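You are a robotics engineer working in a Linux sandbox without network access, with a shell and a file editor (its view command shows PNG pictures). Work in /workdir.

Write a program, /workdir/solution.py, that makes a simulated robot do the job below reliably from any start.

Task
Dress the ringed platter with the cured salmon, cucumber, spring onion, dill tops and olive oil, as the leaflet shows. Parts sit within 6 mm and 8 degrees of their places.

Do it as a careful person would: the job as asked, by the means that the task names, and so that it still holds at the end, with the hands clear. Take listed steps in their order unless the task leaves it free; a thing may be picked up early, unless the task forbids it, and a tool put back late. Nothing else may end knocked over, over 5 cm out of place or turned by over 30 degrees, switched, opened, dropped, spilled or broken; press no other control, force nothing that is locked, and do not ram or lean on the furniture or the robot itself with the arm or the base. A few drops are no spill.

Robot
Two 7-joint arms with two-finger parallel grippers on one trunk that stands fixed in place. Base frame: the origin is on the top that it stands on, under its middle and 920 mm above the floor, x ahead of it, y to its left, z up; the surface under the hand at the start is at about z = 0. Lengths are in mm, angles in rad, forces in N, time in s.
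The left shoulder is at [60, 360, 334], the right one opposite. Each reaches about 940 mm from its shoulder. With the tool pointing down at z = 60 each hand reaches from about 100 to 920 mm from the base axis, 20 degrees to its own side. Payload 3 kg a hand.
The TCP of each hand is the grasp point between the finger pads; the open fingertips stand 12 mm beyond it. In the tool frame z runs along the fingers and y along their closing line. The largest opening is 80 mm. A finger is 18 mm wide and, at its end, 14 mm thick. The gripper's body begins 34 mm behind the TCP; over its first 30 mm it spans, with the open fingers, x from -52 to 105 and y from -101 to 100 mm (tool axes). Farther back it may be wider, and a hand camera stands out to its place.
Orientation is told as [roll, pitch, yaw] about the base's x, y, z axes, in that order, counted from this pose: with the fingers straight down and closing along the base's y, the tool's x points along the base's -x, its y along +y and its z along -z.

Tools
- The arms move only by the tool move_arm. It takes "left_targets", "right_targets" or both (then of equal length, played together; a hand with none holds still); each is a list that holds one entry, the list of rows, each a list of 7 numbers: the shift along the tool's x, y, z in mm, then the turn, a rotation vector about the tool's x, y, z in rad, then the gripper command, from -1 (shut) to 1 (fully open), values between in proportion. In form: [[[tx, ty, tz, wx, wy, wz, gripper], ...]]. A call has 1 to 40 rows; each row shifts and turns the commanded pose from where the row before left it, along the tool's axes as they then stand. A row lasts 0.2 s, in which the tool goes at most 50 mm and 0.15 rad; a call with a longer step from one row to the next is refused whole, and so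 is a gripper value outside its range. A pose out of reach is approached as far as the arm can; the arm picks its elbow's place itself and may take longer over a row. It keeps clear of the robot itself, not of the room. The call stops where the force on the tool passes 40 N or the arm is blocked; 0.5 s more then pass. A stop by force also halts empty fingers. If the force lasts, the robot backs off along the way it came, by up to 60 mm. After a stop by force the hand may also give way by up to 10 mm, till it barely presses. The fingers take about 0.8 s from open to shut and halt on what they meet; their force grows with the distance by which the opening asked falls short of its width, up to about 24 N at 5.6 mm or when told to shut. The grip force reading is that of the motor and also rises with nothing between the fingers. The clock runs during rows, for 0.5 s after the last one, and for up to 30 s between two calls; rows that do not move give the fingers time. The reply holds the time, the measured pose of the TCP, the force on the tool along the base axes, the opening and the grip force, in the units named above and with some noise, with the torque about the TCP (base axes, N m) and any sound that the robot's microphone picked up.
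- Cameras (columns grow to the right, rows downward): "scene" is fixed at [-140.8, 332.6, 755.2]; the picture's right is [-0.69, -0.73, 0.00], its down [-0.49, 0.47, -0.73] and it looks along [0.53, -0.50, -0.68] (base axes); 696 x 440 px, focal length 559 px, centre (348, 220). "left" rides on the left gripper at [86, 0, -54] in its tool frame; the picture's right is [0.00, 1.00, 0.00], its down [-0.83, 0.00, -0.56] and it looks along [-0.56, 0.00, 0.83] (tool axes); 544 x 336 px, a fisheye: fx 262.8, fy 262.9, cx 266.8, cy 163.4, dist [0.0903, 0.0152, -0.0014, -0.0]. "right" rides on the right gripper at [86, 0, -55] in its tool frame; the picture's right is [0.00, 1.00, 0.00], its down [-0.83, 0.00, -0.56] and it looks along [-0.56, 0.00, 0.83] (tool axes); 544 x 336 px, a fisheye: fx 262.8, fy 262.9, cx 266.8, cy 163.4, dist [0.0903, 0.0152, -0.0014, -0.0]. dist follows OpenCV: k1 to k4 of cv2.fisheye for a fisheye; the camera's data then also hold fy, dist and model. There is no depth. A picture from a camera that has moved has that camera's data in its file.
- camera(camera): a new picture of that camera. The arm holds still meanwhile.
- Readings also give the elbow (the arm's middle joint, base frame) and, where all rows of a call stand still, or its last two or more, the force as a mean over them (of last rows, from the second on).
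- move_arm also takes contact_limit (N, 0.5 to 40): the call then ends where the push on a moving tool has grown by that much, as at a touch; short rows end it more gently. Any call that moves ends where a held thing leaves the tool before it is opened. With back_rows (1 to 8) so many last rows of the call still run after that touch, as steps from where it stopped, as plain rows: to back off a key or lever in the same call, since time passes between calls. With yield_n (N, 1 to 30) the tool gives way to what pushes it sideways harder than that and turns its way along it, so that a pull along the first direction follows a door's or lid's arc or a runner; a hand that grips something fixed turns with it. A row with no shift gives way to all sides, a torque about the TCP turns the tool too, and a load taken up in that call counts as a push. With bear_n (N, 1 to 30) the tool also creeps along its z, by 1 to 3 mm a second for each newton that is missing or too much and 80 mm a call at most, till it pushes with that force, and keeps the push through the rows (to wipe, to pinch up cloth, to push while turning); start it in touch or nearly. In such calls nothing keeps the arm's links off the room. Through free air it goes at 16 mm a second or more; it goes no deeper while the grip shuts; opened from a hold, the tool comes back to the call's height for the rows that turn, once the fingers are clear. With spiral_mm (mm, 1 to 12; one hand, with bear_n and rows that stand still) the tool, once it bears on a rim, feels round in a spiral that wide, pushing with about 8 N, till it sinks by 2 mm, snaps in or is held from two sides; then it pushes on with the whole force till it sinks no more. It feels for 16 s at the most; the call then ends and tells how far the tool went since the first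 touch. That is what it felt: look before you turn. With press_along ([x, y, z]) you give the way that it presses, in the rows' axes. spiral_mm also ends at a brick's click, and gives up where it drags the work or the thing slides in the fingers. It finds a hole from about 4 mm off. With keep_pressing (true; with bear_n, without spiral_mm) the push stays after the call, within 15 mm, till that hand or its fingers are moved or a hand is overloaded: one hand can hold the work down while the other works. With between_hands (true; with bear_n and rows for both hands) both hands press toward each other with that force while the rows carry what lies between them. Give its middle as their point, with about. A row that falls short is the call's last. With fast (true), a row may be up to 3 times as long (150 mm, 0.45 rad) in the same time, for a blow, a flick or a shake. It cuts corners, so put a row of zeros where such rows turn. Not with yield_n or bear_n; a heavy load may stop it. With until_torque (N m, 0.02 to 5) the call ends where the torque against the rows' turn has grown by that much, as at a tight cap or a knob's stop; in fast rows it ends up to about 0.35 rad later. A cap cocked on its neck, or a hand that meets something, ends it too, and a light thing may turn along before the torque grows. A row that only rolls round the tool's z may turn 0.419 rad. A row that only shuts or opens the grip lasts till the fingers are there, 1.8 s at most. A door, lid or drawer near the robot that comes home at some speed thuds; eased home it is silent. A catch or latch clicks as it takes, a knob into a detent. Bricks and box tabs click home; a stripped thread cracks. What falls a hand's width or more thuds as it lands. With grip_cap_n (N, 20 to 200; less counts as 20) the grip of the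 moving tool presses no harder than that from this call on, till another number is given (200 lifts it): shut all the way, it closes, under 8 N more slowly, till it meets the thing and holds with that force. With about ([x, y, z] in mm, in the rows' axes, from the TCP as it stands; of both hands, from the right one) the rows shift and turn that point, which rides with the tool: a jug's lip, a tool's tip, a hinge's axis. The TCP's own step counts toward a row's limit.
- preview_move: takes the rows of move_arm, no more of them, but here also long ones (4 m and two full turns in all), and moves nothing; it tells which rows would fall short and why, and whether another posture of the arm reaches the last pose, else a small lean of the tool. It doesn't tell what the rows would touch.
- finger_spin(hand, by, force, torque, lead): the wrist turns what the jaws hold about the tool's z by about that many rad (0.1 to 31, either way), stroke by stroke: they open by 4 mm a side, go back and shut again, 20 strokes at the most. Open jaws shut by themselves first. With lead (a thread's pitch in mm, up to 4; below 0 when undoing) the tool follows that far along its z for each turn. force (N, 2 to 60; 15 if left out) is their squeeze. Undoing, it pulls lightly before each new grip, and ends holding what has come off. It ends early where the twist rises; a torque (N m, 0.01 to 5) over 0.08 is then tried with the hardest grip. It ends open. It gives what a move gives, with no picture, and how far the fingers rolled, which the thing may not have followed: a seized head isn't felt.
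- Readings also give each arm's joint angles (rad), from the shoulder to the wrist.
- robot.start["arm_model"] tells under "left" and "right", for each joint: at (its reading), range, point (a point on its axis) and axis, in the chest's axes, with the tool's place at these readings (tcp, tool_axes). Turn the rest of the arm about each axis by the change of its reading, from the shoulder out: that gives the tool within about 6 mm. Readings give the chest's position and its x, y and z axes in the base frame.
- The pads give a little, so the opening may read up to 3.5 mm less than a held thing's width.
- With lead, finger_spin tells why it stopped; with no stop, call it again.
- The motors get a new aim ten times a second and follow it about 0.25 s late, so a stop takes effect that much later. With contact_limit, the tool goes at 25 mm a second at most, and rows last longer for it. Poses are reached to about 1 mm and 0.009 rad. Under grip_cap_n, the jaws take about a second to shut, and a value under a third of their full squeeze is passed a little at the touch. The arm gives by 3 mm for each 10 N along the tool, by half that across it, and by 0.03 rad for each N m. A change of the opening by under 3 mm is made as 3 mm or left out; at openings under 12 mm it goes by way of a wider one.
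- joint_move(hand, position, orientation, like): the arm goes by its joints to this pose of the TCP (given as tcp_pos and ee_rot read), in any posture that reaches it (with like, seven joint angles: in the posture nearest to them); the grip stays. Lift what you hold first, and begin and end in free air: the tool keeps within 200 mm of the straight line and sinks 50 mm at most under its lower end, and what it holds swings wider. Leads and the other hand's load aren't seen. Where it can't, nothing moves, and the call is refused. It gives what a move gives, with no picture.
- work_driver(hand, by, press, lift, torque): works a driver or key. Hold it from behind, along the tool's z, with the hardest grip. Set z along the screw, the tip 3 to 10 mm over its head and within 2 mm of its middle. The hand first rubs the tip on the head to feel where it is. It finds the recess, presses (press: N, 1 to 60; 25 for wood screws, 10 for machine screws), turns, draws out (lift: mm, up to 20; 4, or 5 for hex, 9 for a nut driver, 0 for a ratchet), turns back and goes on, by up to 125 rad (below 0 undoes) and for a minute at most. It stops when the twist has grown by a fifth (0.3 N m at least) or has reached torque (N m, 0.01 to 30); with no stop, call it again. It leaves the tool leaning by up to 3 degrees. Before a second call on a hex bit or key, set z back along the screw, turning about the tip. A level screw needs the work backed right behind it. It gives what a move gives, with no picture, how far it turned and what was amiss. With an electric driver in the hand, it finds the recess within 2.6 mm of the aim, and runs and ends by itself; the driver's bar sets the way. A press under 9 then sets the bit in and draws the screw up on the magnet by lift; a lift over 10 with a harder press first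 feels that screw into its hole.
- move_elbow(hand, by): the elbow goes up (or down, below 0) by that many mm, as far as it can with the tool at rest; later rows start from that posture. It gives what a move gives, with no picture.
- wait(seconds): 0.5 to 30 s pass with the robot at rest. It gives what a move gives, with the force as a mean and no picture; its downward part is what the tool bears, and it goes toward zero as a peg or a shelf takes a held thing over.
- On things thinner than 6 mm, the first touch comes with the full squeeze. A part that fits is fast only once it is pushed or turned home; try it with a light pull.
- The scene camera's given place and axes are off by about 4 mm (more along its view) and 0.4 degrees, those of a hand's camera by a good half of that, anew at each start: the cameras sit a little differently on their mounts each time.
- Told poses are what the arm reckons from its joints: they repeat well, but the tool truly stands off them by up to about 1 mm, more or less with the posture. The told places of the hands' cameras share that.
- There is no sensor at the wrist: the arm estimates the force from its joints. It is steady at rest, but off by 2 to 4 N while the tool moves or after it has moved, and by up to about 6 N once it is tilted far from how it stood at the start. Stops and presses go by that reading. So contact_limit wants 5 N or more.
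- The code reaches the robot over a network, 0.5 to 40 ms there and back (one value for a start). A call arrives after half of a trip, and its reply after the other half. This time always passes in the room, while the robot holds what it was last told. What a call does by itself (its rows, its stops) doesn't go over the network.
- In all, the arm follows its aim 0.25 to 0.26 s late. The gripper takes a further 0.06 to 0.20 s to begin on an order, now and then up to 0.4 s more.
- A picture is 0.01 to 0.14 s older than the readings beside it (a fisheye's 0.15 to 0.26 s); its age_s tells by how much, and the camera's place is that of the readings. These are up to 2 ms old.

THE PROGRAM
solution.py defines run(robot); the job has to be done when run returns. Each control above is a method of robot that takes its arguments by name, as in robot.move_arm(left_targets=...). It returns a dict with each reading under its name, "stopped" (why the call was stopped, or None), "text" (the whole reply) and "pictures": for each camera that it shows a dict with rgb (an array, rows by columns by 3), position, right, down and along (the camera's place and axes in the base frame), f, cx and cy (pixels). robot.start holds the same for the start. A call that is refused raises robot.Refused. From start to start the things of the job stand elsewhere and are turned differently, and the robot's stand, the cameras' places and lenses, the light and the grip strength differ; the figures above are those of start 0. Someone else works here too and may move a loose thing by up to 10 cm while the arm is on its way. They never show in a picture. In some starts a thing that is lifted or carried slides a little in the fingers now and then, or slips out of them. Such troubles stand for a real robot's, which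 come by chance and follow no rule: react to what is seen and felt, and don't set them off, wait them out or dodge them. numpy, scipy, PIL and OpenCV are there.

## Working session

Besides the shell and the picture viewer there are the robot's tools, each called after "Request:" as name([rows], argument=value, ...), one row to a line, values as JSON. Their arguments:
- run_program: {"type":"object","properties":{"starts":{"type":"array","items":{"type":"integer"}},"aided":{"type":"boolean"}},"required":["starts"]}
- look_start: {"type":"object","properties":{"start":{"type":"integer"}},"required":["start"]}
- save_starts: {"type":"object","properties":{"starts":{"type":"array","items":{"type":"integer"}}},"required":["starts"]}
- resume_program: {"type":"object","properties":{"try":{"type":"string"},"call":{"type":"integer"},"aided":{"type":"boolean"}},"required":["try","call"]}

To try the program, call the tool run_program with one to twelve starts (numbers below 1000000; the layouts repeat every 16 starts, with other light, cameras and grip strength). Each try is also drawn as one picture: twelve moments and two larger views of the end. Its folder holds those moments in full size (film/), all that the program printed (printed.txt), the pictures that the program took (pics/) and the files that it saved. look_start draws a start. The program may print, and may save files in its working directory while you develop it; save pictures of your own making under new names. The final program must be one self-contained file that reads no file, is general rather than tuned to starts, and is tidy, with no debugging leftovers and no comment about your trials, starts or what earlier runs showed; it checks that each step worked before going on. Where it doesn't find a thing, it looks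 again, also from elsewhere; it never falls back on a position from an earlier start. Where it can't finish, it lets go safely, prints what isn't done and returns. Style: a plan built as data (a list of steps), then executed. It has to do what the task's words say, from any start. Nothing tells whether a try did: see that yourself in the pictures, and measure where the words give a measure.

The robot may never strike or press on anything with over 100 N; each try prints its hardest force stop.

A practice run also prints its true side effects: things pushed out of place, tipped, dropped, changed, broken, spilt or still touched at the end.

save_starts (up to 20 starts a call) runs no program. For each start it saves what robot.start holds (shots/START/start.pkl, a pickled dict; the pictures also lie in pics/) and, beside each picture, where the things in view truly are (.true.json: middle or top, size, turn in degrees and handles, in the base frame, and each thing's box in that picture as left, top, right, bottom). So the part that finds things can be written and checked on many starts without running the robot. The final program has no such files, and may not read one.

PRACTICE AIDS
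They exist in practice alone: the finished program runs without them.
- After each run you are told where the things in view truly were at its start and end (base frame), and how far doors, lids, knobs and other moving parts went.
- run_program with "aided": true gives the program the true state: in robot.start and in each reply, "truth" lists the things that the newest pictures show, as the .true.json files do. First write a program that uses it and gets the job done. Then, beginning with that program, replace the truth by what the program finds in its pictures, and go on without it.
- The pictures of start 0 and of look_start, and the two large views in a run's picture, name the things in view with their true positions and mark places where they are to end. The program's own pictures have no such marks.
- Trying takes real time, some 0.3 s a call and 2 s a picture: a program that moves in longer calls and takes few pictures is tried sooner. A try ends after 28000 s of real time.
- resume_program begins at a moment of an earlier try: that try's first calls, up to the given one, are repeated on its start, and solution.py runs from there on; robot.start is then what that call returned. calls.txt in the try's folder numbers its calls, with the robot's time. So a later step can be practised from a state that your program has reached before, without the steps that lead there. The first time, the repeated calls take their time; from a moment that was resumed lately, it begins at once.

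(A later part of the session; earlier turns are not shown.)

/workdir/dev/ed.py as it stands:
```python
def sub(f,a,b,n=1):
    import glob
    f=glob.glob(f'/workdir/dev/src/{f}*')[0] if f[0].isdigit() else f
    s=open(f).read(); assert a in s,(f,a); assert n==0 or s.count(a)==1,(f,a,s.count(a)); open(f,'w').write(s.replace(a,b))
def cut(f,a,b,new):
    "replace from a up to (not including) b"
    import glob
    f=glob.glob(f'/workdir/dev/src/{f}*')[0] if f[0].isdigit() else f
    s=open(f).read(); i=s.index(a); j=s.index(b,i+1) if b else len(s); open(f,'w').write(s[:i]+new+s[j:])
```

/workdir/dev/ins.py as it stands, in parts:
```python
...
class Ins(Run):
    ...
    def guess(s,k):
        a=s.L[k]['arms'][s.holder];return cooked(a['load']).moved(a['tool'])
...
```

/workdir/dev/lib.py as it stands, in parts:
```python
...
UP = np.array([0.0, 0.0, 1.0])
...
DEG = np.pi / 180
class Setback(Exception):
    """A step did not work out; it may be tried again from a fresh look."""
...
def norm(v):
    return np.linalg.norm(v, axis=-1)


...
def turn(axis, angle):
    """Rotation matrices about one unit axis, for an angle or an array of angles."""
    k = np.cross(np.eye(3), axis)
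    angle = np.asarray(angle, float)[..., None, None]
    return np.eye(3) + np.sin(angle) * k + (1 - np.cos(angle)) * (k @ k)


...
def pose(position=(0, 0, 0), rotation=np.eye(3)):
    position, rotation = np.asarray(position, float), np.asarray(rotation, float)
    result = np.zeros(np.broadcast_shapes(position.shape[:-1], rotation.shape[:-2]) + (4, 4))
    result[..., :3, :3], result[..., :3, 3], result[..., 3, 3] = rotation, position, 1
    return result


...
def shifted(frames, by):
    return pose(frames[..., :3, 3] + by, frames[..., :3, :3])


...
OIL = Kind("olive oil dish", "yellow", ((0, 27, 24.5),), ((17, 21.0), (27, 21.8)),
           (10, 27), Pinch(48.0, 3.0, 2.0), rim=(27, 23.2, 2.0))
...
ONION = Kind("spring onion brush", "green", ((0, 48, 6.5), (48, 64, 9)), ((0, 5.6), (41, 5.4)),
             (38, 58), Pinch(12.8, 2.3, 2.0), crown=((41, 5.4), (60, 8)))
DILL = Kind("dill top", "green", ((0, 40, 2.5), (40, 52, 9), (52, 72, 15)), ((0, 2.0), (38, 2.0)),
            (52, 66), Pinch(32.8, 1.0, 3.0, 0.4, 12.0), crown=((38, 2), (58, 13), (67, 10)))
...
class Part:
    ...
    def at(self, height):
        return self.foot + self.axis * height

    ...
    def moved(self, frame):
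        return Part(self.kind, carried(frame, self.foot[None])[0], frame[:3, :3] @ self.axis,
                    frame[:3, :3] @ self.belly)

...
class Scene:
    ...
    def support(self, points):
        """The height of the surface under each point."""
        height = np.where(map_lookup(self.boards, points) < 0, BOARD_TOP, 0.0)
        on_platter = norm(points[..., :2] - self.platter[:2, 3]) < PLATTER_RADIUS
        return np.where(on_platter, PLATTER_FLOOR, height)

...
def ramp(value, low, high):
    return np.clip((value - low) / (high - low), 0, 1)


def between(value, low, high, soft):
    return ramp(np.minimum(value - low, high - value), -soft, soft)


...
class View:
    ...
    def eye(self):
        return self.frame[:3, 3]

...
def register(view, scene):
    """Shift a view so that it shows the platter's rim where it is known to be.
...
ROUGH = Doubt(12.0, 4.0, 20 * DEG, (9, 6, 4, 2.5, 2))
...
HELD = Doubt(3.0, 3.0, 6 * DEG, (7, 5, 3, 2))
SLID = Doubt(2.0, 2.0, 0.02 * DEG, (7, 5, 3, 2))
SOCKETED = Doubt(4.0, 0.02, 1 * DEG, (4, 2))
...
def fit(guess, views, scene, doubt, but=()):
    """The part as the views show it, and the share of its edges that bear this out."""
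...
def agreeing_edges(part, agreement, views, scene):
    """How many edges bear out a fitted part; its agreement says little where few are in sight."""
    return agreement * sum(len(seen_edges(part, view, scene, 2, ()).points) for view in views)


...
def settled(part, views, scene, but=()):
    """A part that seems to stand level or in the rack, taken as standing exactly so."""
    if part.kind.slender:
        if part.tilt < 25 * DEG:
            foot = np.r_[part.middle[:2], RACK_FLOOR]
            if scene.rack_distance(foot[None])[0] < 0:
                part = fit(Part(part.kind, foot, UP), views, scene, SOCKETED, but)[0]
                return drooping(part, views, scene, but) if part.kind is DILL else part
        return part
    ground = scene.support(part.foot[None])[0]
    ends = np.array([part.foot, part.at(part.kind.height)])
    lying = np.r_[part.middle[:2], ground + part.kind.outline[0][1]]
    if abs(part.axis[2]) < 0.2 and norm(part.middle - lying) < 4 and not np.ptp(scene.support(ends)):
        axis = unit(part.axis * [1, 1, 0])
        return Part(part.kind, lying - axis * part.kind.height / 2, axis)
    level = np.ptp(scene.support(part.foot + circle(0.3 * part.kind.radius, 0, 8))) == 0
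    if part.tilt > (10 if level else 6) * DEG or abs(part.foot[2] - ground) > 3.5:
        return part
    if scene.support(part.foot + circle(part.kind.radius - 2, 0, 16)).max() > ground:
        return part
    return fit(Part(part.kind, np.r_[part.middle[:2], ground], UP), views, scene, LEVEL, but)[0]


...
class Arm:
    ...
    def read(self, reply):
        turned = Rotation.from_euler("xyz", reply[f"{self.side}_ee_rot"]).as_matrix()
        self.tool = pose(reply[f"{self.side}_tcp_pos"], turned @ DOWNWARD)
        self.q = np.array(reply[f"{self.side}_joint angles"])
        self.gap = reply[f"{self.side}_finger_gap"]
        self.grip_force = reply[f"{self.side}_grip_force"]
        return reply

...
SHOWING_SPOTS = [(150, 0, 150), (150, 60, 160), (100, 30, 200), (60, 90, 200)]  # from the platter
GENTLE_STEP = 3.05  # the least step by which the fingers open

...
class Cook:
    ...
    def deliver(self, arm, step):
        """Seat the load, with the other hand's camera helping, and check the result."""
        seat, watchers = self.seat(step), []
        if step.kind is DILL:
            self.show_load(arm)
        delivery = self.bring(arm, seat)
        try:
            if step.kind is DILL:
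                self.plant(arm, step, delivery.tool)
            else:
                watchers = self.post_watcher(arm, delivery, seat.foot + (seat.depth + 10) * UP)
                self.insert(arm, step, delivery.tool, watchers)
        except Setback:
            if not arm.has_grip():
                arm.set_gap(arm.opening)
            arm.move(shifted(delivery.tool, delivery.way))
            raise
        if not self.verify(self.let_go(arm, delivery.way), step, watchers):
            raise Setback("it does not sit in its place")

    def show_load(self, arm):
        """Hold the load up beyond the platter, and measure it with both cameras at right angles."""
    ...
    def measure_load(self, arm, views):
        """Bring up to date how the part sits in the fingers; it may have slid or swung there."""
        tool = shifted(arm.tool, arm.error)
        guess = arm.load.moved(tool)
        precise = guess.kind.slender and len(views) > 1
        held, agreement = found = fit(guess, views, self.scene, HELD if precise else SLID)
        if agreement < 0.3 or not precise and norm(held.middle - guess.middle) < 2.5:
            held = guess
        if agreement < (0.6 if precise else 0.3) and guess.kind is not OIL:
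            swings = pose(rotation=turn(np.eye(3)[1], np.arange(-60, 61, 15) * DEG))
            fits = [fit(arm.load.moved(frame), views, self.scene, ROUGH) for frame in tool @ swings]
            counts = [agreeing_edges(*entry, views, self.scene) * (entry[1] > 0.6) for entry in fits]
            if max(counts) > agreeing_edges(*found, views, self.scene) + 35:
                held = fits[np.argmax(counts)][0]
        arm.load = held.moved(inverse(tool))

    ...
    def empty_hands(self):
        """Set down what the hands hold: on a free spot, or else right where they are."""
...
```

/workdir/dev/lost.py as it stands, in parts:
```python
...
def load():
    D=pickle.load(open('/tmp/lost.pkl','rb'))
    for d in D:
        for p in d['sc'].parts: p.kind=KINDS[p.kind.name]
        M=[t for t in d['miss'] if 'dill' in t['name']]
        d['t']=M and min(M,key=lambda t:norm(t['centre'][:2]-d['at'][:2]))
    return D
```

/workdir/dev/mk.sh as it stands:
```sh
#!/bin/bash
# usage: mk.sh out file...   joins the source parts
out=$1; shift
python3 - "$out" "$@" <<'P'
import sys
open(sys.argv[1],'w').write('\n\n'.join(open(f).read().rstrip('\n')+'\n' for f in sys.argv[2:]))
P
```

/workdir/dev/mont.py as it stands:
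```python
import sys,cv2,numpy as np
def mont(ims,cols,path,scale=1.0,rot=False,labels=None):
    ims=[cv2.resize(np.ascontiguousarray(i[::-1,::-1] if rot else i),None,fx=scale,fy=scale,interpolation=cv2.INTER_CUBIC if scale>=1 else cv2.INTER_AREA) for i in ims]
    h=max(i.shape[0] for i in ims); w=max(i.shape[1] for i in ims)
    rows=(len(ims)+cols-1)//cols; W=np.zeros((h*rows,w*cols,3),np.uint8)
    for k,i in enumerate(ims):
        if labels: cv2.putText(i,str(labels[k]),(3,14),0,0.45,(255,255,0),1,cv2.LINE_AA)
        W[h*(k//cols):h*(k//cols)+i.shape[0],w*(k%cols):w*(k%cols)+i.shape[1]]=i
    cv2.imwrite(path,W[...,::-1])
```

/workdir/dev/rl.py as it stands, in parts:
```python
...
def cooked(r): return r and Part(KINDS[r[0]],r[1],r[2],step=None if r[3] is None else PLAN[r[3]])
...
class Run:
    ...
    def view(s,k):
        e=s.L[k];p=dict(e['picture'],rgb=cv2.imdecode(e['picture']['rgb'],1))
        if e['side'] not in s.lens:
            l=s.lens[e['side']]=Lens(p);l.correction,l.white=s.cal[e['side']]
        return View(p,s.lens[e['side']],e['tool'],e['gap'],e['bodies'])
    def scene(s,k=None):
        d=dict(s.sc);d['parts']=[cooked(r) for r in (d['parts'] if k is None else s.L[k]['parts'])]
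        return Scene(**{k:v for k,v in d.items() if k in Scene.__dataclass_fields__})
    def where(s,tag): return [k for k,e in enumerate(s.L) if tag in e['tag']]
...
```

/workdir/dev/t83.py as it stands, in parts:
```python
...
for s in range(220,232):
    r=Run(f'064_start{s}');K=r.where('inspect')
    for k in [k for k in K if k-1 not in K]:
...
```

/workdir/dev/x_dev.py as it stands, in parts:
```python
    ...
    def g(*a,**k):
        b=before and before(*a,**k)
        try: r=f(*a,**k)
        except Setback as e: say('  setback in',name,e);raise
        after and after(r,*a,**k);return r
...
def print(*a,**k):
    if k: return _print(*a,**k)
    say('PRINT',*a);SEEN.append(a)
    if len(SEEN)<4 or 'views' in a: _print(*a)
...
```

View /workdir/v/a.png

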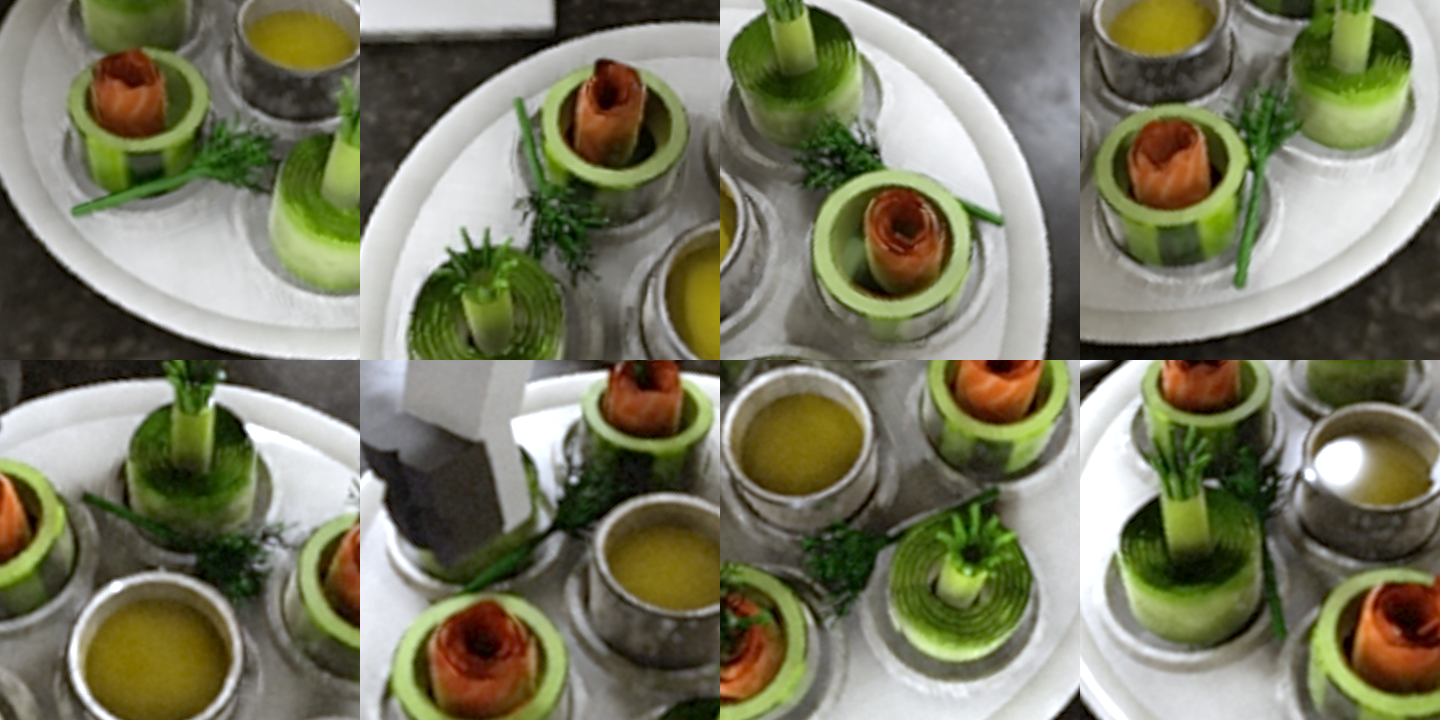

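```bash
cd /workdir/dev; ls ../runs/064_start230; tail -3 ../runs/064_start230/calls.txt | cut -c1-300; grep -n -A28 "== the dill top on ring 5" ../runs/064_start230/dev.txt | head -50 | cut -c1-200
```

```text
calls.txt
dev.txt
film
film.png
log.pkl
log_070.pkl
log_140.pkl
log_210.pkl
log_280.pkl
log_350.pkl
pics
printed.txt
solution.py
1700 2262.8 s camera
1701 2265.6 s joint_move
1702 2268.3 s joint_move
259:  1707 v244 == the dill top on ring 5
260-  1719 v247  fit measure_seated moved [-0.4  0.8 -0. ] 0 deg a0.63 roll [ 319.5 -379.4   33.5] t0  [-0.2  0.2 -0.3] [0.  0.2 0.1]
261-  1732 v250 inspect  top [431.9 -50.5   9.3] t78  n 16
262-  1732 v250 plan right Seat cost 5.1 lean 24 axis -54 h 61 off 4 w 32.8
263-  1740 v251  fit grip moved [-0.5 -0.4 -0. ] 0 deg a0.97  top [431.4 -50.9   9.3] t78 
264-  1746 v251 move short [ 0.3 -0.8  0.1] F 0.1
265-  1747 v251 squeeze ask 31.8 gap 31.7 F 0.0
266-  1749 v251 squeeze ask 31.2 gap 31.0 F 1.2
267-  1751 v251 squeeze ask 30.8 gap 31.2 F 0.4
268-  1752 v251 squeeze ask 30.3 gap 30.7 F 1.6
269-  1755 v251 squeeze ask 29.9 gap 30.2 F 3.2
270-  1757 v251   STOP move_arm row 11 (right hand): the held thing left the tool; the commanded
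271-  1757 v251 move short [-0.6  0.4 -0.8] F 0.6
272-  1771 v253  fit measure_load moved [ 1.1  1.4 -0.8] 7 deg a0.93  top [ 501.3 -318.9  185. ] t7  [-0.1  0.  -0.1] [-0.1  0.3 -0.1]
273-  1784 v255 move short [-0.5  0.5 -0.4] F 1.1
274-  1792 v258 move short [-0.7 -0.3 -0.6] F 0.1
275-  1794 v259 GONE  top [ 318.7 -373.9   55.1] t0 has_grip
276-  1794 v259   setback in lower it has slipped out of the fingers
277-  1796 v260 GONE  top [ 318.7 -373.9   55.1] t0 has_grip
278-  1801 v260   setback in deliver it has slipped out of the fingers
279-  1801 v260 PRINT the dill top on ring 5: it has slipped out of the fingers
280-  1803 v261 GONE  top [ 325.  -376.2  109. ] t0 has_grip
281-  1817 v264  fit measure_seated moved [ 0.4 -1.1  0. ] 0 deg a0.62 roll [ 319.9 -380.5   33.5] t0  [ 0.  -5.9  0.9] [-0.1  0.3 -0.1]
282-  1817 v264 after m-1.0 dir -154 spin []
283-  1832 v268 search [ 325.  -376.2  109. ] 15  top [ 317.1 -264.1   54.2] t0
284:  1832 v268 == the dill top on ring 5
285-  1840 v271  fit measure_seated moved [ 0.1  0.8 -0. ] 0 deg a0.66 roll [ 320.  -379.7   33.5] t0  [ 0.  -5.9  0.9] [-0.1  0.3 -0.1]
286-  1870 v281 sweep 15 []
287-  1870 v281 PRINT the dill top on ring 5: no dill top is to be seen
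288:  1870 v281 == the dill top on ring 5
289-  1890 v284  fit measure_seated moved [-0.6  0.5 -0. ] 0 deg a0.63 roll [ 319.5 -379.2   33.5] t0  [ 0.  -5.9  0.9] [-0.1  0.3 -0.1]
290-  1924 v294 sweep 15 []
291-  1924 v294 PRINT the dill top on ring 5: no dill top is to be seen
292:  1924 v294 == the dill top on ring 5
293-  1942 v297  fit measure_seated moved [ 0.3 -0.1 -0. ] 0 deg a0.69 roll [ 319.7 -379.4   33.5] t0  [ 0.  -5.9  0.9] [-0.1  0.3 -0.1]
294-  1974 v307 sweep 15 []
295-  1974 v307 PRINT the dill top on ring 5: no dill top is to be seen
296:  1974 v307 == the dill top on ring 5
297-  1994 v310  fit measure_seated moved [ 0.  -0.5 -0. ] 0 deg a0.63 roll [ 319.7 -379.9   33.5] t0  [ 0.  -5.9  0.9] [-0.1  0.3 -0.1]
298-  2024 v320 sweep 15 []
299-  2024 v320 PRINT the dill top on ring 5: no dill top is to be seen
300:  2024 v320 == the dill top on ring 5
301-  2043 v323  fit measure_seated moved [-0.5  0.3 -0. ] 0 deg a0.66 roll [ 319.3 -379.6   33.5] t0  [ 0.  -5.9  0.9] [-0.1  0.3 -0.1]
302-  2076 v333 sweep 16 ['rush [ 305.  -292.5   35.8] t155']
303-  2097 v336 inspect None None n 15
304-  2097 v336 PRINT the dill top on ring 5: no dill top is to be seen
305:  2097 v336 == the dill top on ring 5
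306-  2105 v339  fit measure_seated moved [ 0.5  0.  -0. ] 0 deg a0.60 roll [ 319.7 -379.6   33.5] t0  [ 0.  -5.9  0.9] [-0.1  0.3 -0.1]
307-  2137 v349 sweep 15 []
308-  2137 v349 PRINT the dill top on ring 5: no dill top is to be seen
```

```bash
cd /workdir/dev; cat > t85.py <<'E'
import glob,re
import numpy as np
R=[]
for f in sorted(glob.glob('/workdir/runs/0[56][0-9]_start*/dev.txt')):
    name=f.split('/')[-2]
    if name<'056' or name[:3]=='059': continue
    for blk in open(f).read().split('== ')[1:]:
        if not blk.startswith('the dill'): continue
        L=blk.split('\n');I=[i for i,l in enumerate(L) if 'measure_load' in l]
        if not I: continue
        i=I[0];F=[]
        for l in L[i:]:
            if 'release' in l or 'setback' in l: break
            m=re.search(r'move short .* F ([\d.]+)',l)
            if m: F.append(float(m[1]))
        j=max([k for k in range(i) if 'squeeze' in L[k]],default=0)
        left=any('left the tool' in l for l in L[j:i])
        out='slip' if any('slipped' in l for l in L[i:]) else 'shift' if any('shifted' in l for l in L[i:]) else 'ok'
        R.append((F[0] if F else -1,left,out,name,F[:4],L[i].split('moved')[1][:32]))
for r in sorted(R):
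    if 0<=r[0]<2.0 or r[1] or r[2]!='ok': print(*r)
print(len(R),sum(r[0]>=0 for r in R),np.percentile([r[0] for r in R if r[0]>=0],[5,25,50,75]))
E
python3 t85.py
```

```text
-1 False shift 058_start165 []  [ 0.5 -1.6  0.2] 1 deg a0.91  t
-1 False slip 057_start167 []  [ 0.7 -0.5 -0.5] 1 deg a0.79  t
0.1 False ok 057_start167 [0.1]  [-0.9  2.1  0.7] 6 deg a0.85  t
0.9 False shift 058_start165 [0.9]  [0.8 1.3 0.8] 4 deg a0.73  top 
1.0 False ok 060_start190 [1.0, 1.3]  [-1.3  1.3 -0.5] 7 deg a0.76  t
1.1 False ok 057_start153 [1.1]  [4.7 7.2 1.6] 21 deg a0.91  top
1.1 False ok 058_start165 [1.1, 1.0]  [-0.5  1.9  1.3] 7 deg a0.79  t
1.1 False ok 061_start211 [1.1, 1.4, 1.6]  [0.9 1.5 0.1] 4 deg a0.90  top 
1.1 True ok 062_start211 [1.1, 0.9]  [-1.   2.8  1.4] 9 deg a0.80  t
1.1 True slip 064_start230 [1.1, 0.1]  [ 1.1  1.4 -0.8] 7 deg a0.93  t
1.2 True ok 057_start152 [1.2]  [1.1 1.3 1.2] 7 deg a0.91  top 
1.3 False ok 058_start165 [1.3]  [-1.4  0.9 -0.4] 5 deg a0.80  t
1.4 False ok 060_start198 [1.4]  [ 0.9 -1.2 -0.3] 1 deg a0.90  t
1.5 False ok 057_start154 [1.5, 1.7, 1.9, 1.2]  [-0.6 -1.  -0.4] 1 deg a0.86  t
1.5 False ok 064_start227 [1.5, 2.0, 2.1]  [0.1 0.8 0.4] 2 deg a0.88  top 
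1.6 False ok 057_start152 [1.6, 0.7, 1.1]  [0.7 2.1 1.3] 8 deg a0.91  top 
1.6 False ok 058_start169 [1.6, 1.8, 1.9, 2.6]  [-2.7  0.9 -0.9] 7 deg a0.84  t
1.6 False ok 062_start213 [1.6, 1.4]  [ 0.2 -1.   0.1] 2 deg a0.81  t
1.7 False ok 058_start183 [1.7, 1.6, 1.6]  [-0.2 -0.5 -0.1] 1 deg a0.91  t
1.7 False ok 061_start214 [1.7]  [-1.1 -0.1  0.2] 1 deg a0.90  t
1.7 False ok 062_start207 [1.7, 2.4, 1.9]  [-0.1 -0.6  1.6] 3 deg a0.81  t
1.8 False ok 058_start164 [1.8, 2.3]  [-0.6 -0.5 -0.6] 1 deg a0.56  t
1.8 False ok 064_start225 [1.8]  [-0.1 -0.6 -0.1] 3 deg a0.84  t
1.9 False ok 063_start214 [1.9, 2.3]  [-0.4  0.2 -0.4] 1 deg a0.86  t
1.9 False ok 065_start202 [1.9]  [-0.2 -0.6 -0.9] 2 deg a0.89  t
2.2 False shift 061_start211 [2.2]  [-1.7 -0.5 -0.2] 1 deg a0.91  t
2.8 True ok 058_start166 [2.8]  [-0.9  0.3  0.1] 2 deg a0.94  t
3.4 False shift 058_start165 [3.4]  [-0.3  1.   1.2] 3 deg a0.88  t
18.8 True ok 058_start164 [18.8, 17.9]  [-0.4 -0.7 -0.5] 1 deg a0.77  t
20.7 True ok 057_start167 [20.7, 20.7]  [ 0.4 -0.7 -0.2] 3 deg a0.79  t
203 178 [1.285 2.3   3.3   4.675]
```

```bash
cd /workdir/dev; cat > e.py <<'E'
from ed import *
sub('85','''            self.show_load(arm)
        delivery''','''            self.show_load(arm)
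            if arm.grip_force < SAFE_GRIP and self.attempts[step] < 3:
                self.empty_hands()
                raise Setback("it sat too loosely in the fingers")
        delivery''')
sub('85','''GENTLE_STEP = 3.05 ''','''SAFE_GRIP = 1.2     # the least grip force with which a dill top is carried over the platter
GENTLE_STEP = 3.05 ''')
E
python3 e.py; ./mk.sh lib.py src/*.py; sed -n 2,40p ../runs/064_start227/dev.txt | cut -c1-170
```

```text
    94 v22 == the olive oil dish on the middle ring
   130 v25 inspect dish [ 358.  -316.5   21.5] t0  n 16
   130 v25 plan right Seat cost 0.9 lean 6 axis 6 h 22 off 0 w 48.0
   134 v26  fit grip moved [-0.4  0.  -0. ] 0 deg a0.67 dish [ 357.6 -316.5   21.5] t0 
   141 v26 squeeze ask 45.0 gap 47.5 F 18.5
   153 v28  fit measure_load moved [0.1 0.3 0.3] 0 deg a0.04 dish [ 346.5 -124.4   78.7] t0  [ 0.1 -0.2  0.3] [0.4 0.5 1.2]
   156 v28   STOP move_arm row 10 (right hand): the force on the tool changed by as much as
   156 v28   STOP move_arm row 1 (right hand): the force on the tool changed by as much as 
   156 v28 move short [0.2 0.1 3.8] F 17.6
   159 v30  fit measure_load moved [0.6 0.4 0.9] 0 deg a0.04 dish [ 347.4 -124.    37.6] t0  [ 0.2 -0.3 -0. ] [0.4 0.4 1. ]
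   160 v30   STOP move_arm row 1 (right hand): the force on the tool changed by as much as 
   160 v30   STOP move_arm row 1 (right hand): the force on the tool changed by as much as 
   160 v30 move short [0.2 0.1 3.4] F 17.7
   163 v32  fit measure_load moved [0.5 0.4 0.8] 0 deg a0.05 dish [ 347.5 -124.1   37.4] t0  [ 0.3 -0.4 -0. ] [0.4 0.4 1.2]
   164 v32   STOP move_arm row 1 (right hand): the force on the tool changed by as much as 
   165 v32   STOP move_arm row 1 (right hand): the force on the tool changed by as much as 
   165 v32 move short [0.3 0.  3.3] F 18.0
   167 v34  fit measure_load moved [0.6 0.4 0.8] 0 deg a0.05 dish [ 347.5 -124.1   37.2] t0  [ 0.2 -0.3 -0.1] [0.3 0.4 1.1]
   168 v34   STOP move_arm row 1 (right hand): the force on the tool changed by as much as 
   169 v34   STOP move_arm row 1 (right hand): the force on the tool changed by as much as 
   169 v34 move short [0.2 0.1 3.1] F 18.5
   170 v34   STOP move_arm row 2 (right hand): the force on the tool changed by as much as 
   170 v34   STOP move_arm row 2 (right hand): the force on the tool changed by as much as 
   170 v34 move short [ 0.4  0.3 12.8] F 17.5
   170 v34   setback in lower it stopped 13 mm above its seat
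   174 v34   setback in deliver it stopped 13 mm above its seat
   174 v34 PRINT the olive oil dish on the middle ring: it stopped 13 mm above its seat
   174 v34 == the olive oil dish on the middle ring
   185 v36  fit measure_load moved [0.5 0.4 0.7] 0 deg a0.05 dish [ 346.8 -123.5   78.8] t0  [ 0.  -0.   0.1] [0.5 0.6 1.6]
   188 v36   STOP move_arm row 9 (right hand): the force on the tool changed by as much as 
   189 v36   STOP move_arm row 1 (right hand): the force on the tool changed by as much as 
   189 v36 move short [-0.2 -0.7  2.8] F 17.7
   191 v38  fit measure_load moved [0.7 0.3 0.8] 0 deg a0.05 dish [ 347.2 -125.1   36.5] t0  [ 0.1 -0.3 -0.2] [0.6 0.6 1.6]
   192 v38   STOP move_arm row 1 (right hand): the force on the tool changed by as much as 
   193 v38   STOP move_arm row 1 (right hand): the force on the tool changed by as much as 
   193 v38 move short [-0.  -0.6  2.4] F 17.7
   195 v40  fit measure_load moved [1.  0.5 1.1] 0 deg a0.04 dish [ 347.5 -124.5   36.9] t0  [ 0.1 -0.2  0. ] [0.5 0.5 1.5]
   196 v40   STOP move_arm row 1 (right hand): the force on the tool changed by as much as 
   197 v40   STOP move_arm row 1 (right hand): the force on the tool changed by as much as 
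```

```bash
cd /workdir/dev; cat > t86.py <<'E'
from rl import *
for s in range(220,232):
  r=Run(f'064_start{s}');K=[k for k in r.where('insert')]
  for k in [k for k in K if k-1 not in K]:
    vs=[r.view(i) for i in (k,k+1) if i in K and (i==k or r.L[i]['side']!=r.L[k]['side'])];sc=r.scene(k)
    for v in vs: register(v,sc)
    a=[a for a in r.L[k]['arms'].values() if a['load']][0];g=cooked(a['load']).moved(a['tool'])
    f=fit(g,vs,sc,HELD if g.kind.slender else SLID)
    if f[1]<0.45 or g.kind is OIL:
        out=[]
        for dz in (0,6,12,18):
            f=fit(replace(g,foot=g.foot-dz*UP),vs,sc,SLID);out.append('%s a%.2f n%d'%(f[0].middle-g.middle,f[1],agreeing_edges(*f,vs,sc)))
        print(s,k,g.kind.name[-4:],len(vs),*out)
E
python3 t86.py
```

```text
220 26 dish 2 [ 0.4  0.1 -0.9] a0.64 n73 [ 0.8  0.2 -1.3] a0.64 n72 [ 1.9  1.1 -2.6] a0.57 n65 [ -3.   -1.3 -20. ] a0.07 n9
221 26 dish 2 [ 0.8  0.  -1.1] a0.52 n63 [ 2.7  1.1 -3.3] a0.53 n65 [ 4.3  2.  -5. ] a0.54 n68 [ -2.2  -0.9 -19.8] a0.04 n5
222 26 dish 2 [ 1.1  1.  -1.6] a0.55 n65 [ 2.8  1.9 -3.6] a0.56 n67 [ 4.   2.6 -5.1] a0.54 n66 [ -1.6  -0.2 -19. ] a0.03 n3
223 26 dish 2 [ 1.   1.  -1.4] a0.47 n56 [ 3.   2.  -3.2] a0.46 n57 [ 4.7  3.  -4.7] a0.45 n56 [ -0.9  -0.4 -19. ] a0.01 n0
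224 26 dish 2 [ 0.8  0.  -0.3] a0.10 n11 [ 1.5  1.9 -1.6] a0.11 n11 [  0.   0. -12.] a0.00 n0 [  0.   0. -18.] a0.00 n0
225 26 dish 2 [ 0.6  1.  -1.6] a0.53 n58 [ 2.2  2.  -3.5] a0.53 n59 [ 3.9  2.9 -5.4] a0.51 n59 [ -2.   -1.1 -19.4] a0.05 n6
226 26 dish 2 [ 1.8  1.1 -1.2] a0.35 n41 [ 3.2  2.9 -3.7] a0.31 n39 [ 5.1  5.9 -8. ] a0.26 n36 [  5.4   2.4 -12.6] a0.10 n13
227 26 dish 2 [0.3 0.3 0.2] a0.03 n3 [ -0.2  -0.5 -14.5] a0.48 n60 [  0.2  -0.5 -15. ] a0.49 n61 [  0.9  -0.2 -16. ] a0.48 n61
227 50 dish 2 [ 1.7 -0.9 -1.8] a0.57 n58 [ 3.7 -0.1 -3.5] a0.54 n60 [ 5.6  0.6 -5.2] a0.51 n60 [ -0.4  -1.4 -18.6] a0.00 n0
228 26 dish 2 [-0.2  1.  -1.2] a0.52 n57 [ 1.6  2.2 -3.2] a0.50 n57 [ 3.3  3.2 -5. ] a0.47 n57 [ -1.9  -1.1 -19.4] a0.04 n5
229 26 dish 2 [-1.8 -1.6  0.7] a0.49 n44 [ 0.6  0.5 -1.3] a0.43 n40 [ 4.4  3.9 -4.5] a0.41 n43 [ -2.   -0.2 -19.7] a0.01 n1
230 26 dish 2 [ 1.  -0.3 -1.7] a0.57 n64 [ 2.9 -0.4 -3.6] a0.58 n68 [ 4.6 -0.4 -5.1] a0.57 n69 [ -2.6  -0.  -19.7] a0.03 n3
231 26 dish 2 [ 0.8  0.5 -1.3] a0.29 n27 [ 2.5  2.8 -3.4] a0.30 n37 [ 4.3  5.2 -5.6] a0.30 n39 [ -1.7  -2.8 -21.5] a0.06 n8
```

```bash
cd /workdir/dev; cat > e.py <<'E'
from ed import *
cut('85','''        if agreement < (0.6 if precise else 0.3) and guess.kind is not OIL:''','''            if max(counts) >''','''        if agreement < (0.6 if precise else 0.3):
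            swings = pose(rotation=turn(np.eye(3)[1], np.arange(-60, 61, 15) * DEG))
            frames, doubt, needed = tool @ swings, ROUGH, 0.6
            if guess.kind is OIL:  # it hangs level, and can only have slid down
                frames, doubt, needed = [shifted(tool, -12 * UP)], SLID, 0.35
            fits = [fit(arm.load.moved(frame), views, self.scene, doubt) for frame in frames]
            counts = [agreeing_edges(part, share, views, self.scene) * (share > needed)
                      for part, share in fits]
''')
E
python3 e.py; ./mk.sh lib.py src/*.py; awk 'length>100{print FILENAME":"FNR": "$0}' src/*.py; cat src/20_chain.py src/50_counter.py
```

```text
src/40_view.py:45:     "stalk": lambda r, g, b: ramp(g / (r + 0.5), 0.9, 0.96) * between(b / (g + 0.5), 0.2, 0.95, 0.05),
src/54_detect.py:87:     if abs(part.axis[2]) < 0.2 and norm(part.middle - lying) < 4 and not np.ptp(scene.support(ends)):
src/54_detect.py:166:             guesses = [fit(Part(kind, foot, UP), near, scene, SOCKETED)[0] for kind in (ONION, DILL)]
src/80_lookout.py:167:         found = min(scene.loose_parts(), key=lambda other: norm(other.middle - middle), default=None)
# ---------------------------------------------------------------- the robot's body

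STRETCHED = np.array([0, 0, 0, 0, 0, np.pi, 0])

# Capsules of each link of the right arm, stretched upward, measured from its shoulder.
LINK_CAPSULES = [
    [((0, 0, -334), (0, 0, -260), 72), ((-95, 40, -334), (-95, -40, -334), 60),
     ((-45, 38, -300), (-45, -38, -300), 55)],
    [((0, 0, -220), (0, 0, -150), 58), ((0, 0, -150), (0, -70, 0), 57),
     ((0, -82, 0), (0, 0, 0), 58)],
    [((0, 0, 0), (0, 82, 0), 58), ((0, 70, 0), (0, 0, 150), 57)],
    [((0, 0, 190), (0, 0, 245), 57), ((0, 0, 245), (82, 60, 316), 56)],
    [((82, 0, 316), (82, -62, 316), 55), ((82, -60, 316), (0, 0, 395), 55)],
    [((0, 0, 400), (0, 0, 480), 57), ((0, 30, 510), (0, 85, 600), 38),
     ((0, 85, 600), (0, 90, 680), 38), ((0, 80, 700), (0, 0, 700), 50)],
    [((0, 0, 700), (88, 0, 700), 48), ((88, 0, 738), (88, 0, 670), 46)],
    [((88, 0, 660), (88, 0, 620), 45)],
]
# Capsules of the right hand in its tool frame: body, wrist handle, camera, bracket, cable.
HAND_CAPSULES = [
    ((0, -78, -56), (0, 78, -56), 26), ((0, -78, -84), (0, 78, -84), 28),
    ((0, -25, -122), (0, -62, -122), 27), ((90, -6, -61), (90, 6, -61), 22),
    ((30, 0, -104), (76, 0, -72), 16), ((-37, 0, -50), (-37, 0, -100), 16),
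]
# Sections of a finger: z in the tool frame, half its width, its thickness.
FINGER_SECTIONS = [(12, 9, 14), (5, 9, 15), (-3, 9, 16), (-11, 10, 22), (-20, 10, 27),
                   (-30, 10, 28)]
FINGER = np.array([(x * half, y * thick, z) for z, half, thick in FINGER_SECTIONS
                   for x in (-1, 0, 1) for y in (0, 0.5, 1)])
MAST = beads([((-85, 0, 0), (-95, 0, 1000), 48), ((-60, 0, 120), (40, 0, 120), 52),
              ((0, 0, 0), (0, 0, 60), 60)])


def finger_points(gap):
    """Points that fill the two fingers, in the tool frame."""
    points = FINGER + [0, gap / 2, 0]
    return np.vstack([points, points * [1, -1, 1]])


class Chain:
    """Kinematics and bulk of one arm. Methods take many postures or poses at once."""

    def __init__(self, model, chest):
        self.low, self.high = np.array(model["range"]).T
        self.axes, self.points = unit(model["axis"]), np.array(model["point"]) + chest
        self.rest = np.array(model["at"])
        axes = Rotation.from_matrix(np.array(model["tool_axes"]).T).as_matrix()
        links = self.links(STRETCHED)
        self.axes = (links[:7, :3, :3] @ self.axes[..., None])[..., 0].round()
        self.points = carried(links[:7], self.points[:, None])[:, 0]
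        self.tool = links[7] @ pose(np.array(model["tcp"]) + chest, axes)
        self.rest = STRETCHED
        self.signs = self.axes.sum(1)
        self.shoulder = self.points[0]
        mirror = np.array([1, -np.sign(self.shoulder[1]), 1, 1])
        groups = [beads(group) * mirror + [*self.shoulder, 0] for group in LINK_CAPSULES]
        self.hand = beads(HAND_CAPSULES) * mirror
        fingers = [((0, -26, 2), (0, 26, 2), 13), ((0, -40, -20), (0, 40, -20), 14)]
        hand = beads(HAND_CAPSULES + fingers) * mirror
        groups.append(np.c_[carried(self.tool, hand[:, :3]), hand[:, 3]])
        self.groups = groups
        self.owner = np.concatenate([[k] * len(group) for k, group in enumerate(groups)])
        self.radii = np.concatenate(groups)[:, 3]

    def joint(self, k, angle):
        rotation = turn(self.axes[k], angle - self.rest[k])
        return pose(self.points[k] - rotation @ self.points[k], rotation)

    def links(self, q):
        frames = [np.broadcast_to(np.eye(4), q.shape[:-1] + (4, 4))]
        for k in range(7):
            frames.append(frames[-1] @ self.joint(k, q[..., k]))
        return np.stack(frames, -3)

    def tool_pose(self, q):
        return self.links(q)[..., 7, :, :] @ self.tool

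    def balls(self, q):
        links = self.links(q)
        return np.concatenate([carried(links[..., min(k, 7), :, :], group[:, :3])
                               for k, group in enumerate(self.groups)], -2)

    def leeway(self, q):
        """How far the joint nearest to an end of its range is from it."""
        return np.minimum(q - self.low, self.high - q).min(-1)

    def own_gap(self, balls):
        """The least gap between links of this arm that can meet."""
        gaps = []
        for near, far in ((self.owner <= 2, self.owner >= 5), (self.owner == 5, self.owner == 8)):
            gaps.append(ball_gap(balls[..., near, :], self.radii[near],
                                 balls[..., far, :], self.radii[far]))
        return np.minimum(gaps[0], gaps[1] + 15)

    def postures(self, targets):
        """All postures that reach each target, for a range of the last joint's angle.

        Returns the postures and, for each, the number of its target.
        """
        shoulder, elbow, wrist = self.shoulder, self.points[3], self.points[4]
        q7 = np.linspace(self.low[6] + 0.1, self.high[6] - 0.1, 72)
        link6 = targets[:, None] @ inverse(self.tool) @ inverse(self.joint(6, q7))
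        seen = carried(inverse(link6), shoulder[None])[..., 0, :] - wrist
        upper, lower = shoulder - elbow, wrist - elbow
        cosine = (upper @ upper + lower @ lower - norm(seen) ** 2) / (2 * norm(upper) * norm(lower))
        q4 = 2 * np.pi - angle_between(upper, lower) - np.arccos(np.clip(cosine, -1, 1))
        wanted = carried(self.joint(3, -q4), shoulder[None])[..., 0, :] - wrist
        ratio = wanted[..., 2] / np.maximum(np.hypot(seen[..., 0], seen[..., 2]), 1e-9)
        reached = (np.abs(cosine) < 0.985) & (np.abs(ratio) < 1)
        found = []
        for bend in (-1, 1):
            a6 = bend * np.arccos(np.clip(ratio, -1, 1)) - np.arctan2(seen[..., 0], seen[..., 2])
            r6 = turn(self.axes[5], a6)
            bent = (r6 @ seen[..., None])[..., 0]
            a5 = np.arctan2(wanted[..., 1], wanted[..., 0]) - np.arctan2(bent[..., 1], bent[..., 0])
            r = link6[..., :3, :3] @ np.swapaxes(turn(self.axes[3], q4) @ turn(UP, a5) @ r6, -1, -2)
            for way in (-1, 1):
                found.append(np.stack([
                    self.signs[0] * np.arctan2(way * r[..., 1, 2], way * r[..., 0, 2]),
                    way * np.arccos(np.clip(r[..., 2, 2], -1, 1)),
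                    self.signs[2] * np.arctan2(way * r[..., 2, 1], -way * r[..., 2, 0]),
                    q4, self.signs[4] * a5, a6 + np.pi, q7 + 0 * q4], -1))
        middle = (self.low + self.high) / 2
        q = (np.stack(found, 2) - middle + np.pi) % (2 * np.pi) - np.pi + middle
        valid = reached[..., None] & (self.leeway(q) > 0.04)
        return q[valid], np.nonzero(valid)[0]

    def follow(self, q, shift, steps):
        """The postures on a straight move of the tool, by the least motion of the joints.

        Returns them as (n, steps + 1, 7), and whether each move stays within reach.
        """
        start = self.tool_pose(q)
        track, good = [q], np.ones(len(q), bool)
        for k in range(1, steps + 1):
            aim = shifted(start, shift * k / steps)
            for _ in range(3):
                links = self.links(q)
                tool = links[:, 7] @ self.tool
                axes = (links[:, :7, :3, :3] @ self.axes[..., None])[..., 0]
                arms = tool[:, None, :3, 3] - carried(links[:, :7], self.points[:, None])[:, :, 0]
                columns = np.concatenate([np.cross(axes, arms) / 1000, axes], -1)
                twist = np.cross(tool[:, :3, :3], aim[:, :3, :3], axis=1).sum(-1) / 2
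                error = np.concatenate([(aim - tool)[:, :3, 3] / 1000, twist], -1)
                square = np.swapaxes(columns, 1, 2) @ columns + 1e-5 * np.eye(6)
                q = q + (columns @ np.linalg.solve(square, error[..., None]))[..., 0]
            rate = np.abs(q - track[-1]).max(-1) * steps / np.maximum(norm(shift), 1)
            good &= (norm(error) < 1e-3) & (self.leeway(q) > 0.04) & (rate < 0.014)
            track.append(q)
        return np.stack(track, 1), good
# ---------------------------------------------------------------- mapping the counter


def brightness(view):
    return view.rgb.min(-1)


def ring_pattern(views, middle):
    """How clearly six rings stand round `middle`, and the bearing of the foremost one."""
    bearings = np.arange(-30, 30, 0.5) * DEG
    centres = middle + RING_CIRCLE * heading(bearings[:, None] + np.arange(6) * np.pi / 3)
    radii = RING_RADIUS + np.array([-3.0, 0.0, 3.0])[:, None, None]
    points = centres[:, :, None, None] + circle(radii, RING_TOP, 24)
    level = np.log(consensus(views, points, brightness) + 10)
    ridge = np.clip(level[:, :, 1] - level[:, :, ::2].mean(2), -0.1, 0.1).mean((1, 2))
    return ridge.max() - np.median(ridge), bearings[np.argmax(ridge)]


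def find_discs(views):
    """Middle and radius of each pale disc that is about as large as the platter."""
    level = consensus(views, map_points(PLATTER_RIM), brightness)
    pale = ramp(level / np.percentile(level, 93), 0.35, 0.6).astype(np.float32)
    radius = norm(np.stack(np.mgrid[-45:46, -45:46], -1)) * MAP_CELL
    inside, around = radius < PLATTER_RADIUS - 2, np.abs(radius - PLATTER_RADIUS - 9) < 7
    score = cv2.filter2D(pale, -1, inside / inside.sum() - around / around.sum())
    peaks = (score == ndimage.maximum_filter(score, 50)) & (score > 0.55)
    for middle in map_points(0)[peaks]:
        with suppress(Setback):
            yield fit_rim(views, middle)


def rim_edges(view, middle, radius, reach):
    """Where a pale disc's rim is seen: directions from its middle, pixels and pixel normals."""
    outward = circle(1.0, 0, 120)
    steps = np.linspace(-reach, reach, 61)
    points = middle + PLATTER_RIM * UP + outward[:, None] * (radius + steps)[:, None]
    spots = view.project(points)
    level = sample(brightness(view), spots)
    fall = -ndimage.gaussian_filter1d(level, 2.0, order=1) / np.percentile(level, 75)
    edge = spots[np.arange(len(spots)), fall.argmax(1)]
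    good = view.shows(points, spots).all(1) & (level[:, -1] < 0.45 * level[:, 0])
    good &= fall.max(1) > 0.5 * np.percentile(fall.max(1), 75)
    along = unit(np.roll(spots[:, 30], 1, 0) - np.roll(spots[:, 30], -1, 0))
    return outward[good], edge[good], (along[:, ::-1] * [1, -1])[good]


def fit_rim(views, middle, lenses=()):
    """Middle and radius of a pale disc. The `lenses` are calibrated on its rim as well."""
    def residuals(values, edges):
        for k, lens in enumerate(lenses):
            offset = values[3 + 6 * k:9 + 6 * k]
            lens.correction = pose(2.0 * offset[:3], rotation_matrix(0.25 * DEG * offset[3:]))
        misses = [((view.project([*values[:2], PLATTER_RIM] + values[2] * outward) - edge)
                   * normals).sum(-1) for view, (outward, edge, normals) in zip(views, edges)]
        known = [0.5 * len(lenses) * (values[2] - PLATTER_RADIUS)] * 40
        return np.concatenate(misses + [known, values[3:]])

    values = np.r_[middle[:2], PLATTER_RADIUS, np.zeros(6 * len(lenses))]
    for reach in (14, 7, 4):
        edges = [rim_edges(view, np.r_[values[:2], 0], values[2], reach) for view in views]
        if sum(len(edge[0]) for edge in edges) < 60:
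            raise Setback("the rim of the platter does not show")
        values = least_squares(residuals, values, args=(edges,), loss="soft_l1").x
    return np.r_[values[:2], 0], values[2]


def register(view, scene):
    """Shift a view so that it shows the platter's rim where it is known to be.

    Returns the shift, which is how far the hand truly stands off, or None if the rim is not there.
    """
    middle, total = scene.platter[:3, 3], np.zeros(3)
    for reach in (5, 3):
        outward, edge, normals = rim_edges(view, middle - total, scene.platter_radius, reach)
        points = middle + PLATTER_RIM * UP + scene.platter_radius * outward
        clear = ~scene.hides(points, view.eye)

        def misses(shift):
            across = ((view.project(points - shift) - edge) * normals).sum(-1)
            return np.r_[across[clear], shift]

        found = least_squares(misses, total, loss="cauchy", f_scale=0.7)
        if (np.abs(found.fun) < 1).sum() < 18:
            return None
        total = found.x
    view.told = shifted(view.told, total)
    return total


def platter_white(views, middle):
    points = middle + circle(np.array([10, 55, 68, 80])[:, None, None], PLATTER_FLOOR, 36)
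    colours = [sample(view.rgb, view.project(points))[view.shows(points)] for view in views]
    return np.median(np.vstack(colours), 0)


def best_rectangle(evidence, middle):
    """Frame and sides of the rectangle round `middle` that takes in the most of a map."""
    step, half = 2.0, 130
    grid = np.moveaxis(step * np.mgrid[-half:half + 1, -half:half + 1, :1], 0, -1)[:, :, 0]
    found = []
    for bearing in np.arange(-45, 45) * DEG:
        frame = pose(middle, turn(UP, bearing))
        image = map_lookup(evidence, carried(frame, grid))
        spans = np.array([(half - 15, half + 15)] * 2)
        for axis in (0, 1, 0, 1):
            total = np.cumsum(np.moveaxis(image, axis, 0)[:, slice(*spans[1 - axis])].sum(1))
            spans[axis] = total[:half].argmin() + 1, half + total[half:].argmax() + 1
        centre = pose([*(step * (spans.mean(1) - half - 0.5)), 0])
        found.append((np.ptp(total[spans[1] - 1]), frame @ centre, step * np.ptp(spans, axis=1)))
    return max(found, key=lambda entry: entry[0])[1:]


def find_leaflet(views, platter):
    """The frame at the middle of the leaflet's lower edge, or None."""
    cells = map_points(3)
    pale = (coloured(views, cells, "pale") > 0.6) & (cells[..., 0] > platter[0] + 110)
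    pale &= np.abs(cells[..., 1] - platter[1]) < 330
    pale = ndimage.binary_opening(pale, np.ones((5, 25)))
    columns = np.flatnonzero(pale.any(0))
    edge = cells[pale.argmax(0)[columns], columns]
    normals = heading(np.arange(-30, 30.1, 0.5) * DEG)
    depths = normals @ edge.T
    if len(edge) < 80:
        return None
    on_line = np.abs(depths - np.median(depths, 1)[:, None]) < 2.5
    best = np.argmax(ndimage.gaussian_filter1d(on_line.mean(1), 1.5))
    if on_line[best].sum() < 70:
        return None
    ends = edge[np.abs(depths[best] - np.median(depths[best])) < 9][[0, -1]]
    return pose(ends.mean(0) * [1, 1, 0], swing(np.eye(3)[0], normals[best] + [0, 1e-5, 0]))


def find_rack(views, scene):
    """The frame of the wooden rack, or None."""
    cells = map_points(RACK_SIZE[2])
    wood = coloured(views, cells, "wood").astype(np.float32)
    window = np.stack(np.mgrid[-42:43, -42:43], -1) * MAP_CELL
    best = (0.55, None)
    for bearing in np.arange(0, 180, 1.5) * DEG:
        off = rectangle_distance(window @ turn(UP, bearing)[:2, :2], RACK_SIZE)
        inside, around = ramp(off, 1.5, -1.5), between(off, 0, 15, 1.5)
        score = cv2.filter2D(wood, -1, inside / inside.sum() - around / around.sum())
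        score *= scene.in_work_area(cells)
        if score.max() > best[0]:
            place = cells[np.unravel_index(score.argmax(), score.shape)] * [1, 1, 0]
            best = (score.max(), pose(place, turn(UP, bearing)))
    return best[1]


def map_surfaces(views, scene):
    """Enter other plates, the cutting boards and the bare counter in the scene."""
    scene.plates = [(middle[:2], radius, PLATE_TOP) for middle, radius in find_discs(views)
                    if norm(middle - scene.platter[:3, 3]) > PLATTER_RADIUS]
    cells = map_points(BOARD_TOP)
    free = (scene.leaflet_distance(cells) > 12) & (scene.column_distance(cells) > 45)
    for middle, radius, _ in scene.discs():
        free &= norm(cells[..., :2] - middle) > radius + 8
    dark = coloured(views, cells, "dark")
    grey = consensus(views, cells, lambda view: np.maximum(view.mask("dark"), view.mask("grey")))
    scene.boards = np.full(MAP_SHAPE, 200.0)
    for colour in ("white", "blue"):
        evidence = np.where(free, coloured(views, cells, colour) - grey - 0.05, -1.0)
        seeds = ndimage.uniform_filter(evidence, 25) * scene.in_work_area(cells)
        while seeds.max() > 0.55:
            seed = np.unravel_index(seeds.argmax(), MAP_SHAPE)
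            frame, sides = best_rectangle(evidence, cells[seed])
            off = rectangle_distance(carried(inverse(frame), cells), sides)
            seeds[off < 40] = 0
            if grey[off < -5].mean() < 0.2 and dark[np.abs(off - 10) < 5].mean() > 0.3:
                scene.boards = np.minimum(scene.boards, off)
    scene.bare = MAP_CELL * ndimage.distance_transform_edt((dark > 0.3) & (scene.boards > 0))
```

```bash
cd /workdir/dev; cat > e.py <<'E'
from ed import *
sub('40','''ramp(g / (r + 0.5), 0.9, 0.96) * between(''','''ramp(g / (r + 0.5), 0.9, 0.96)
    * between(''')
sub('54','''    ends = np.array([part.foot, part.at(part.kind.height)])
''','''    uneven = np.ptp(scene.support(np.array([part.foot, part.at(part.kind.height)])))
''')
sub('54','''and not np.ptp(scene.support(ends)):''','''and not uneven:''')
sub('54','''            guesses = [fit(Part(kind, foot, UP), near, scene, SOCKETED)[0] for kind in (ONION, DILL)]
''','''            guesses = [fit(Part(kind, foot, UP), near, scene, SOCKETED)[0]
                       for kind in (ONION, DILL)]
''')
sub('80','''key=lambda other: norm(other.middle - middle), default=None)''','''key=lambda p: norm(p.middle - middle), default=None)''')
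E
python3 e.py; ./mk.sh lib.py src/*.py; ./mk.sh ../solution.py src/*.py x_dev.py; OMP_NUM_THREADS=1 timeout 550 python3 sim.py 22 2>&1 | tail -5
```

```text
the dill top on ring 1: it sat too loosely in the fingers
the dill top on ring 3: it sat too loosely in the fingers
the dill top on ring 5: it sat too loosely in the fingers
355/60/70 355/60/120 298/60/60 355/60/100 298/60/120 327/60/120 298/60/120 269/60/78 326/60/50 298/60/50 298/60/120 355/60/60 298/60/120
5s9 5s13 4s13 2s11 2s9 7s11 3s10 11s10 9s10 3s9 2s9 6s11 2s10 8s22 2s13 3s16 3s16 2s14 2s13 way 277
```

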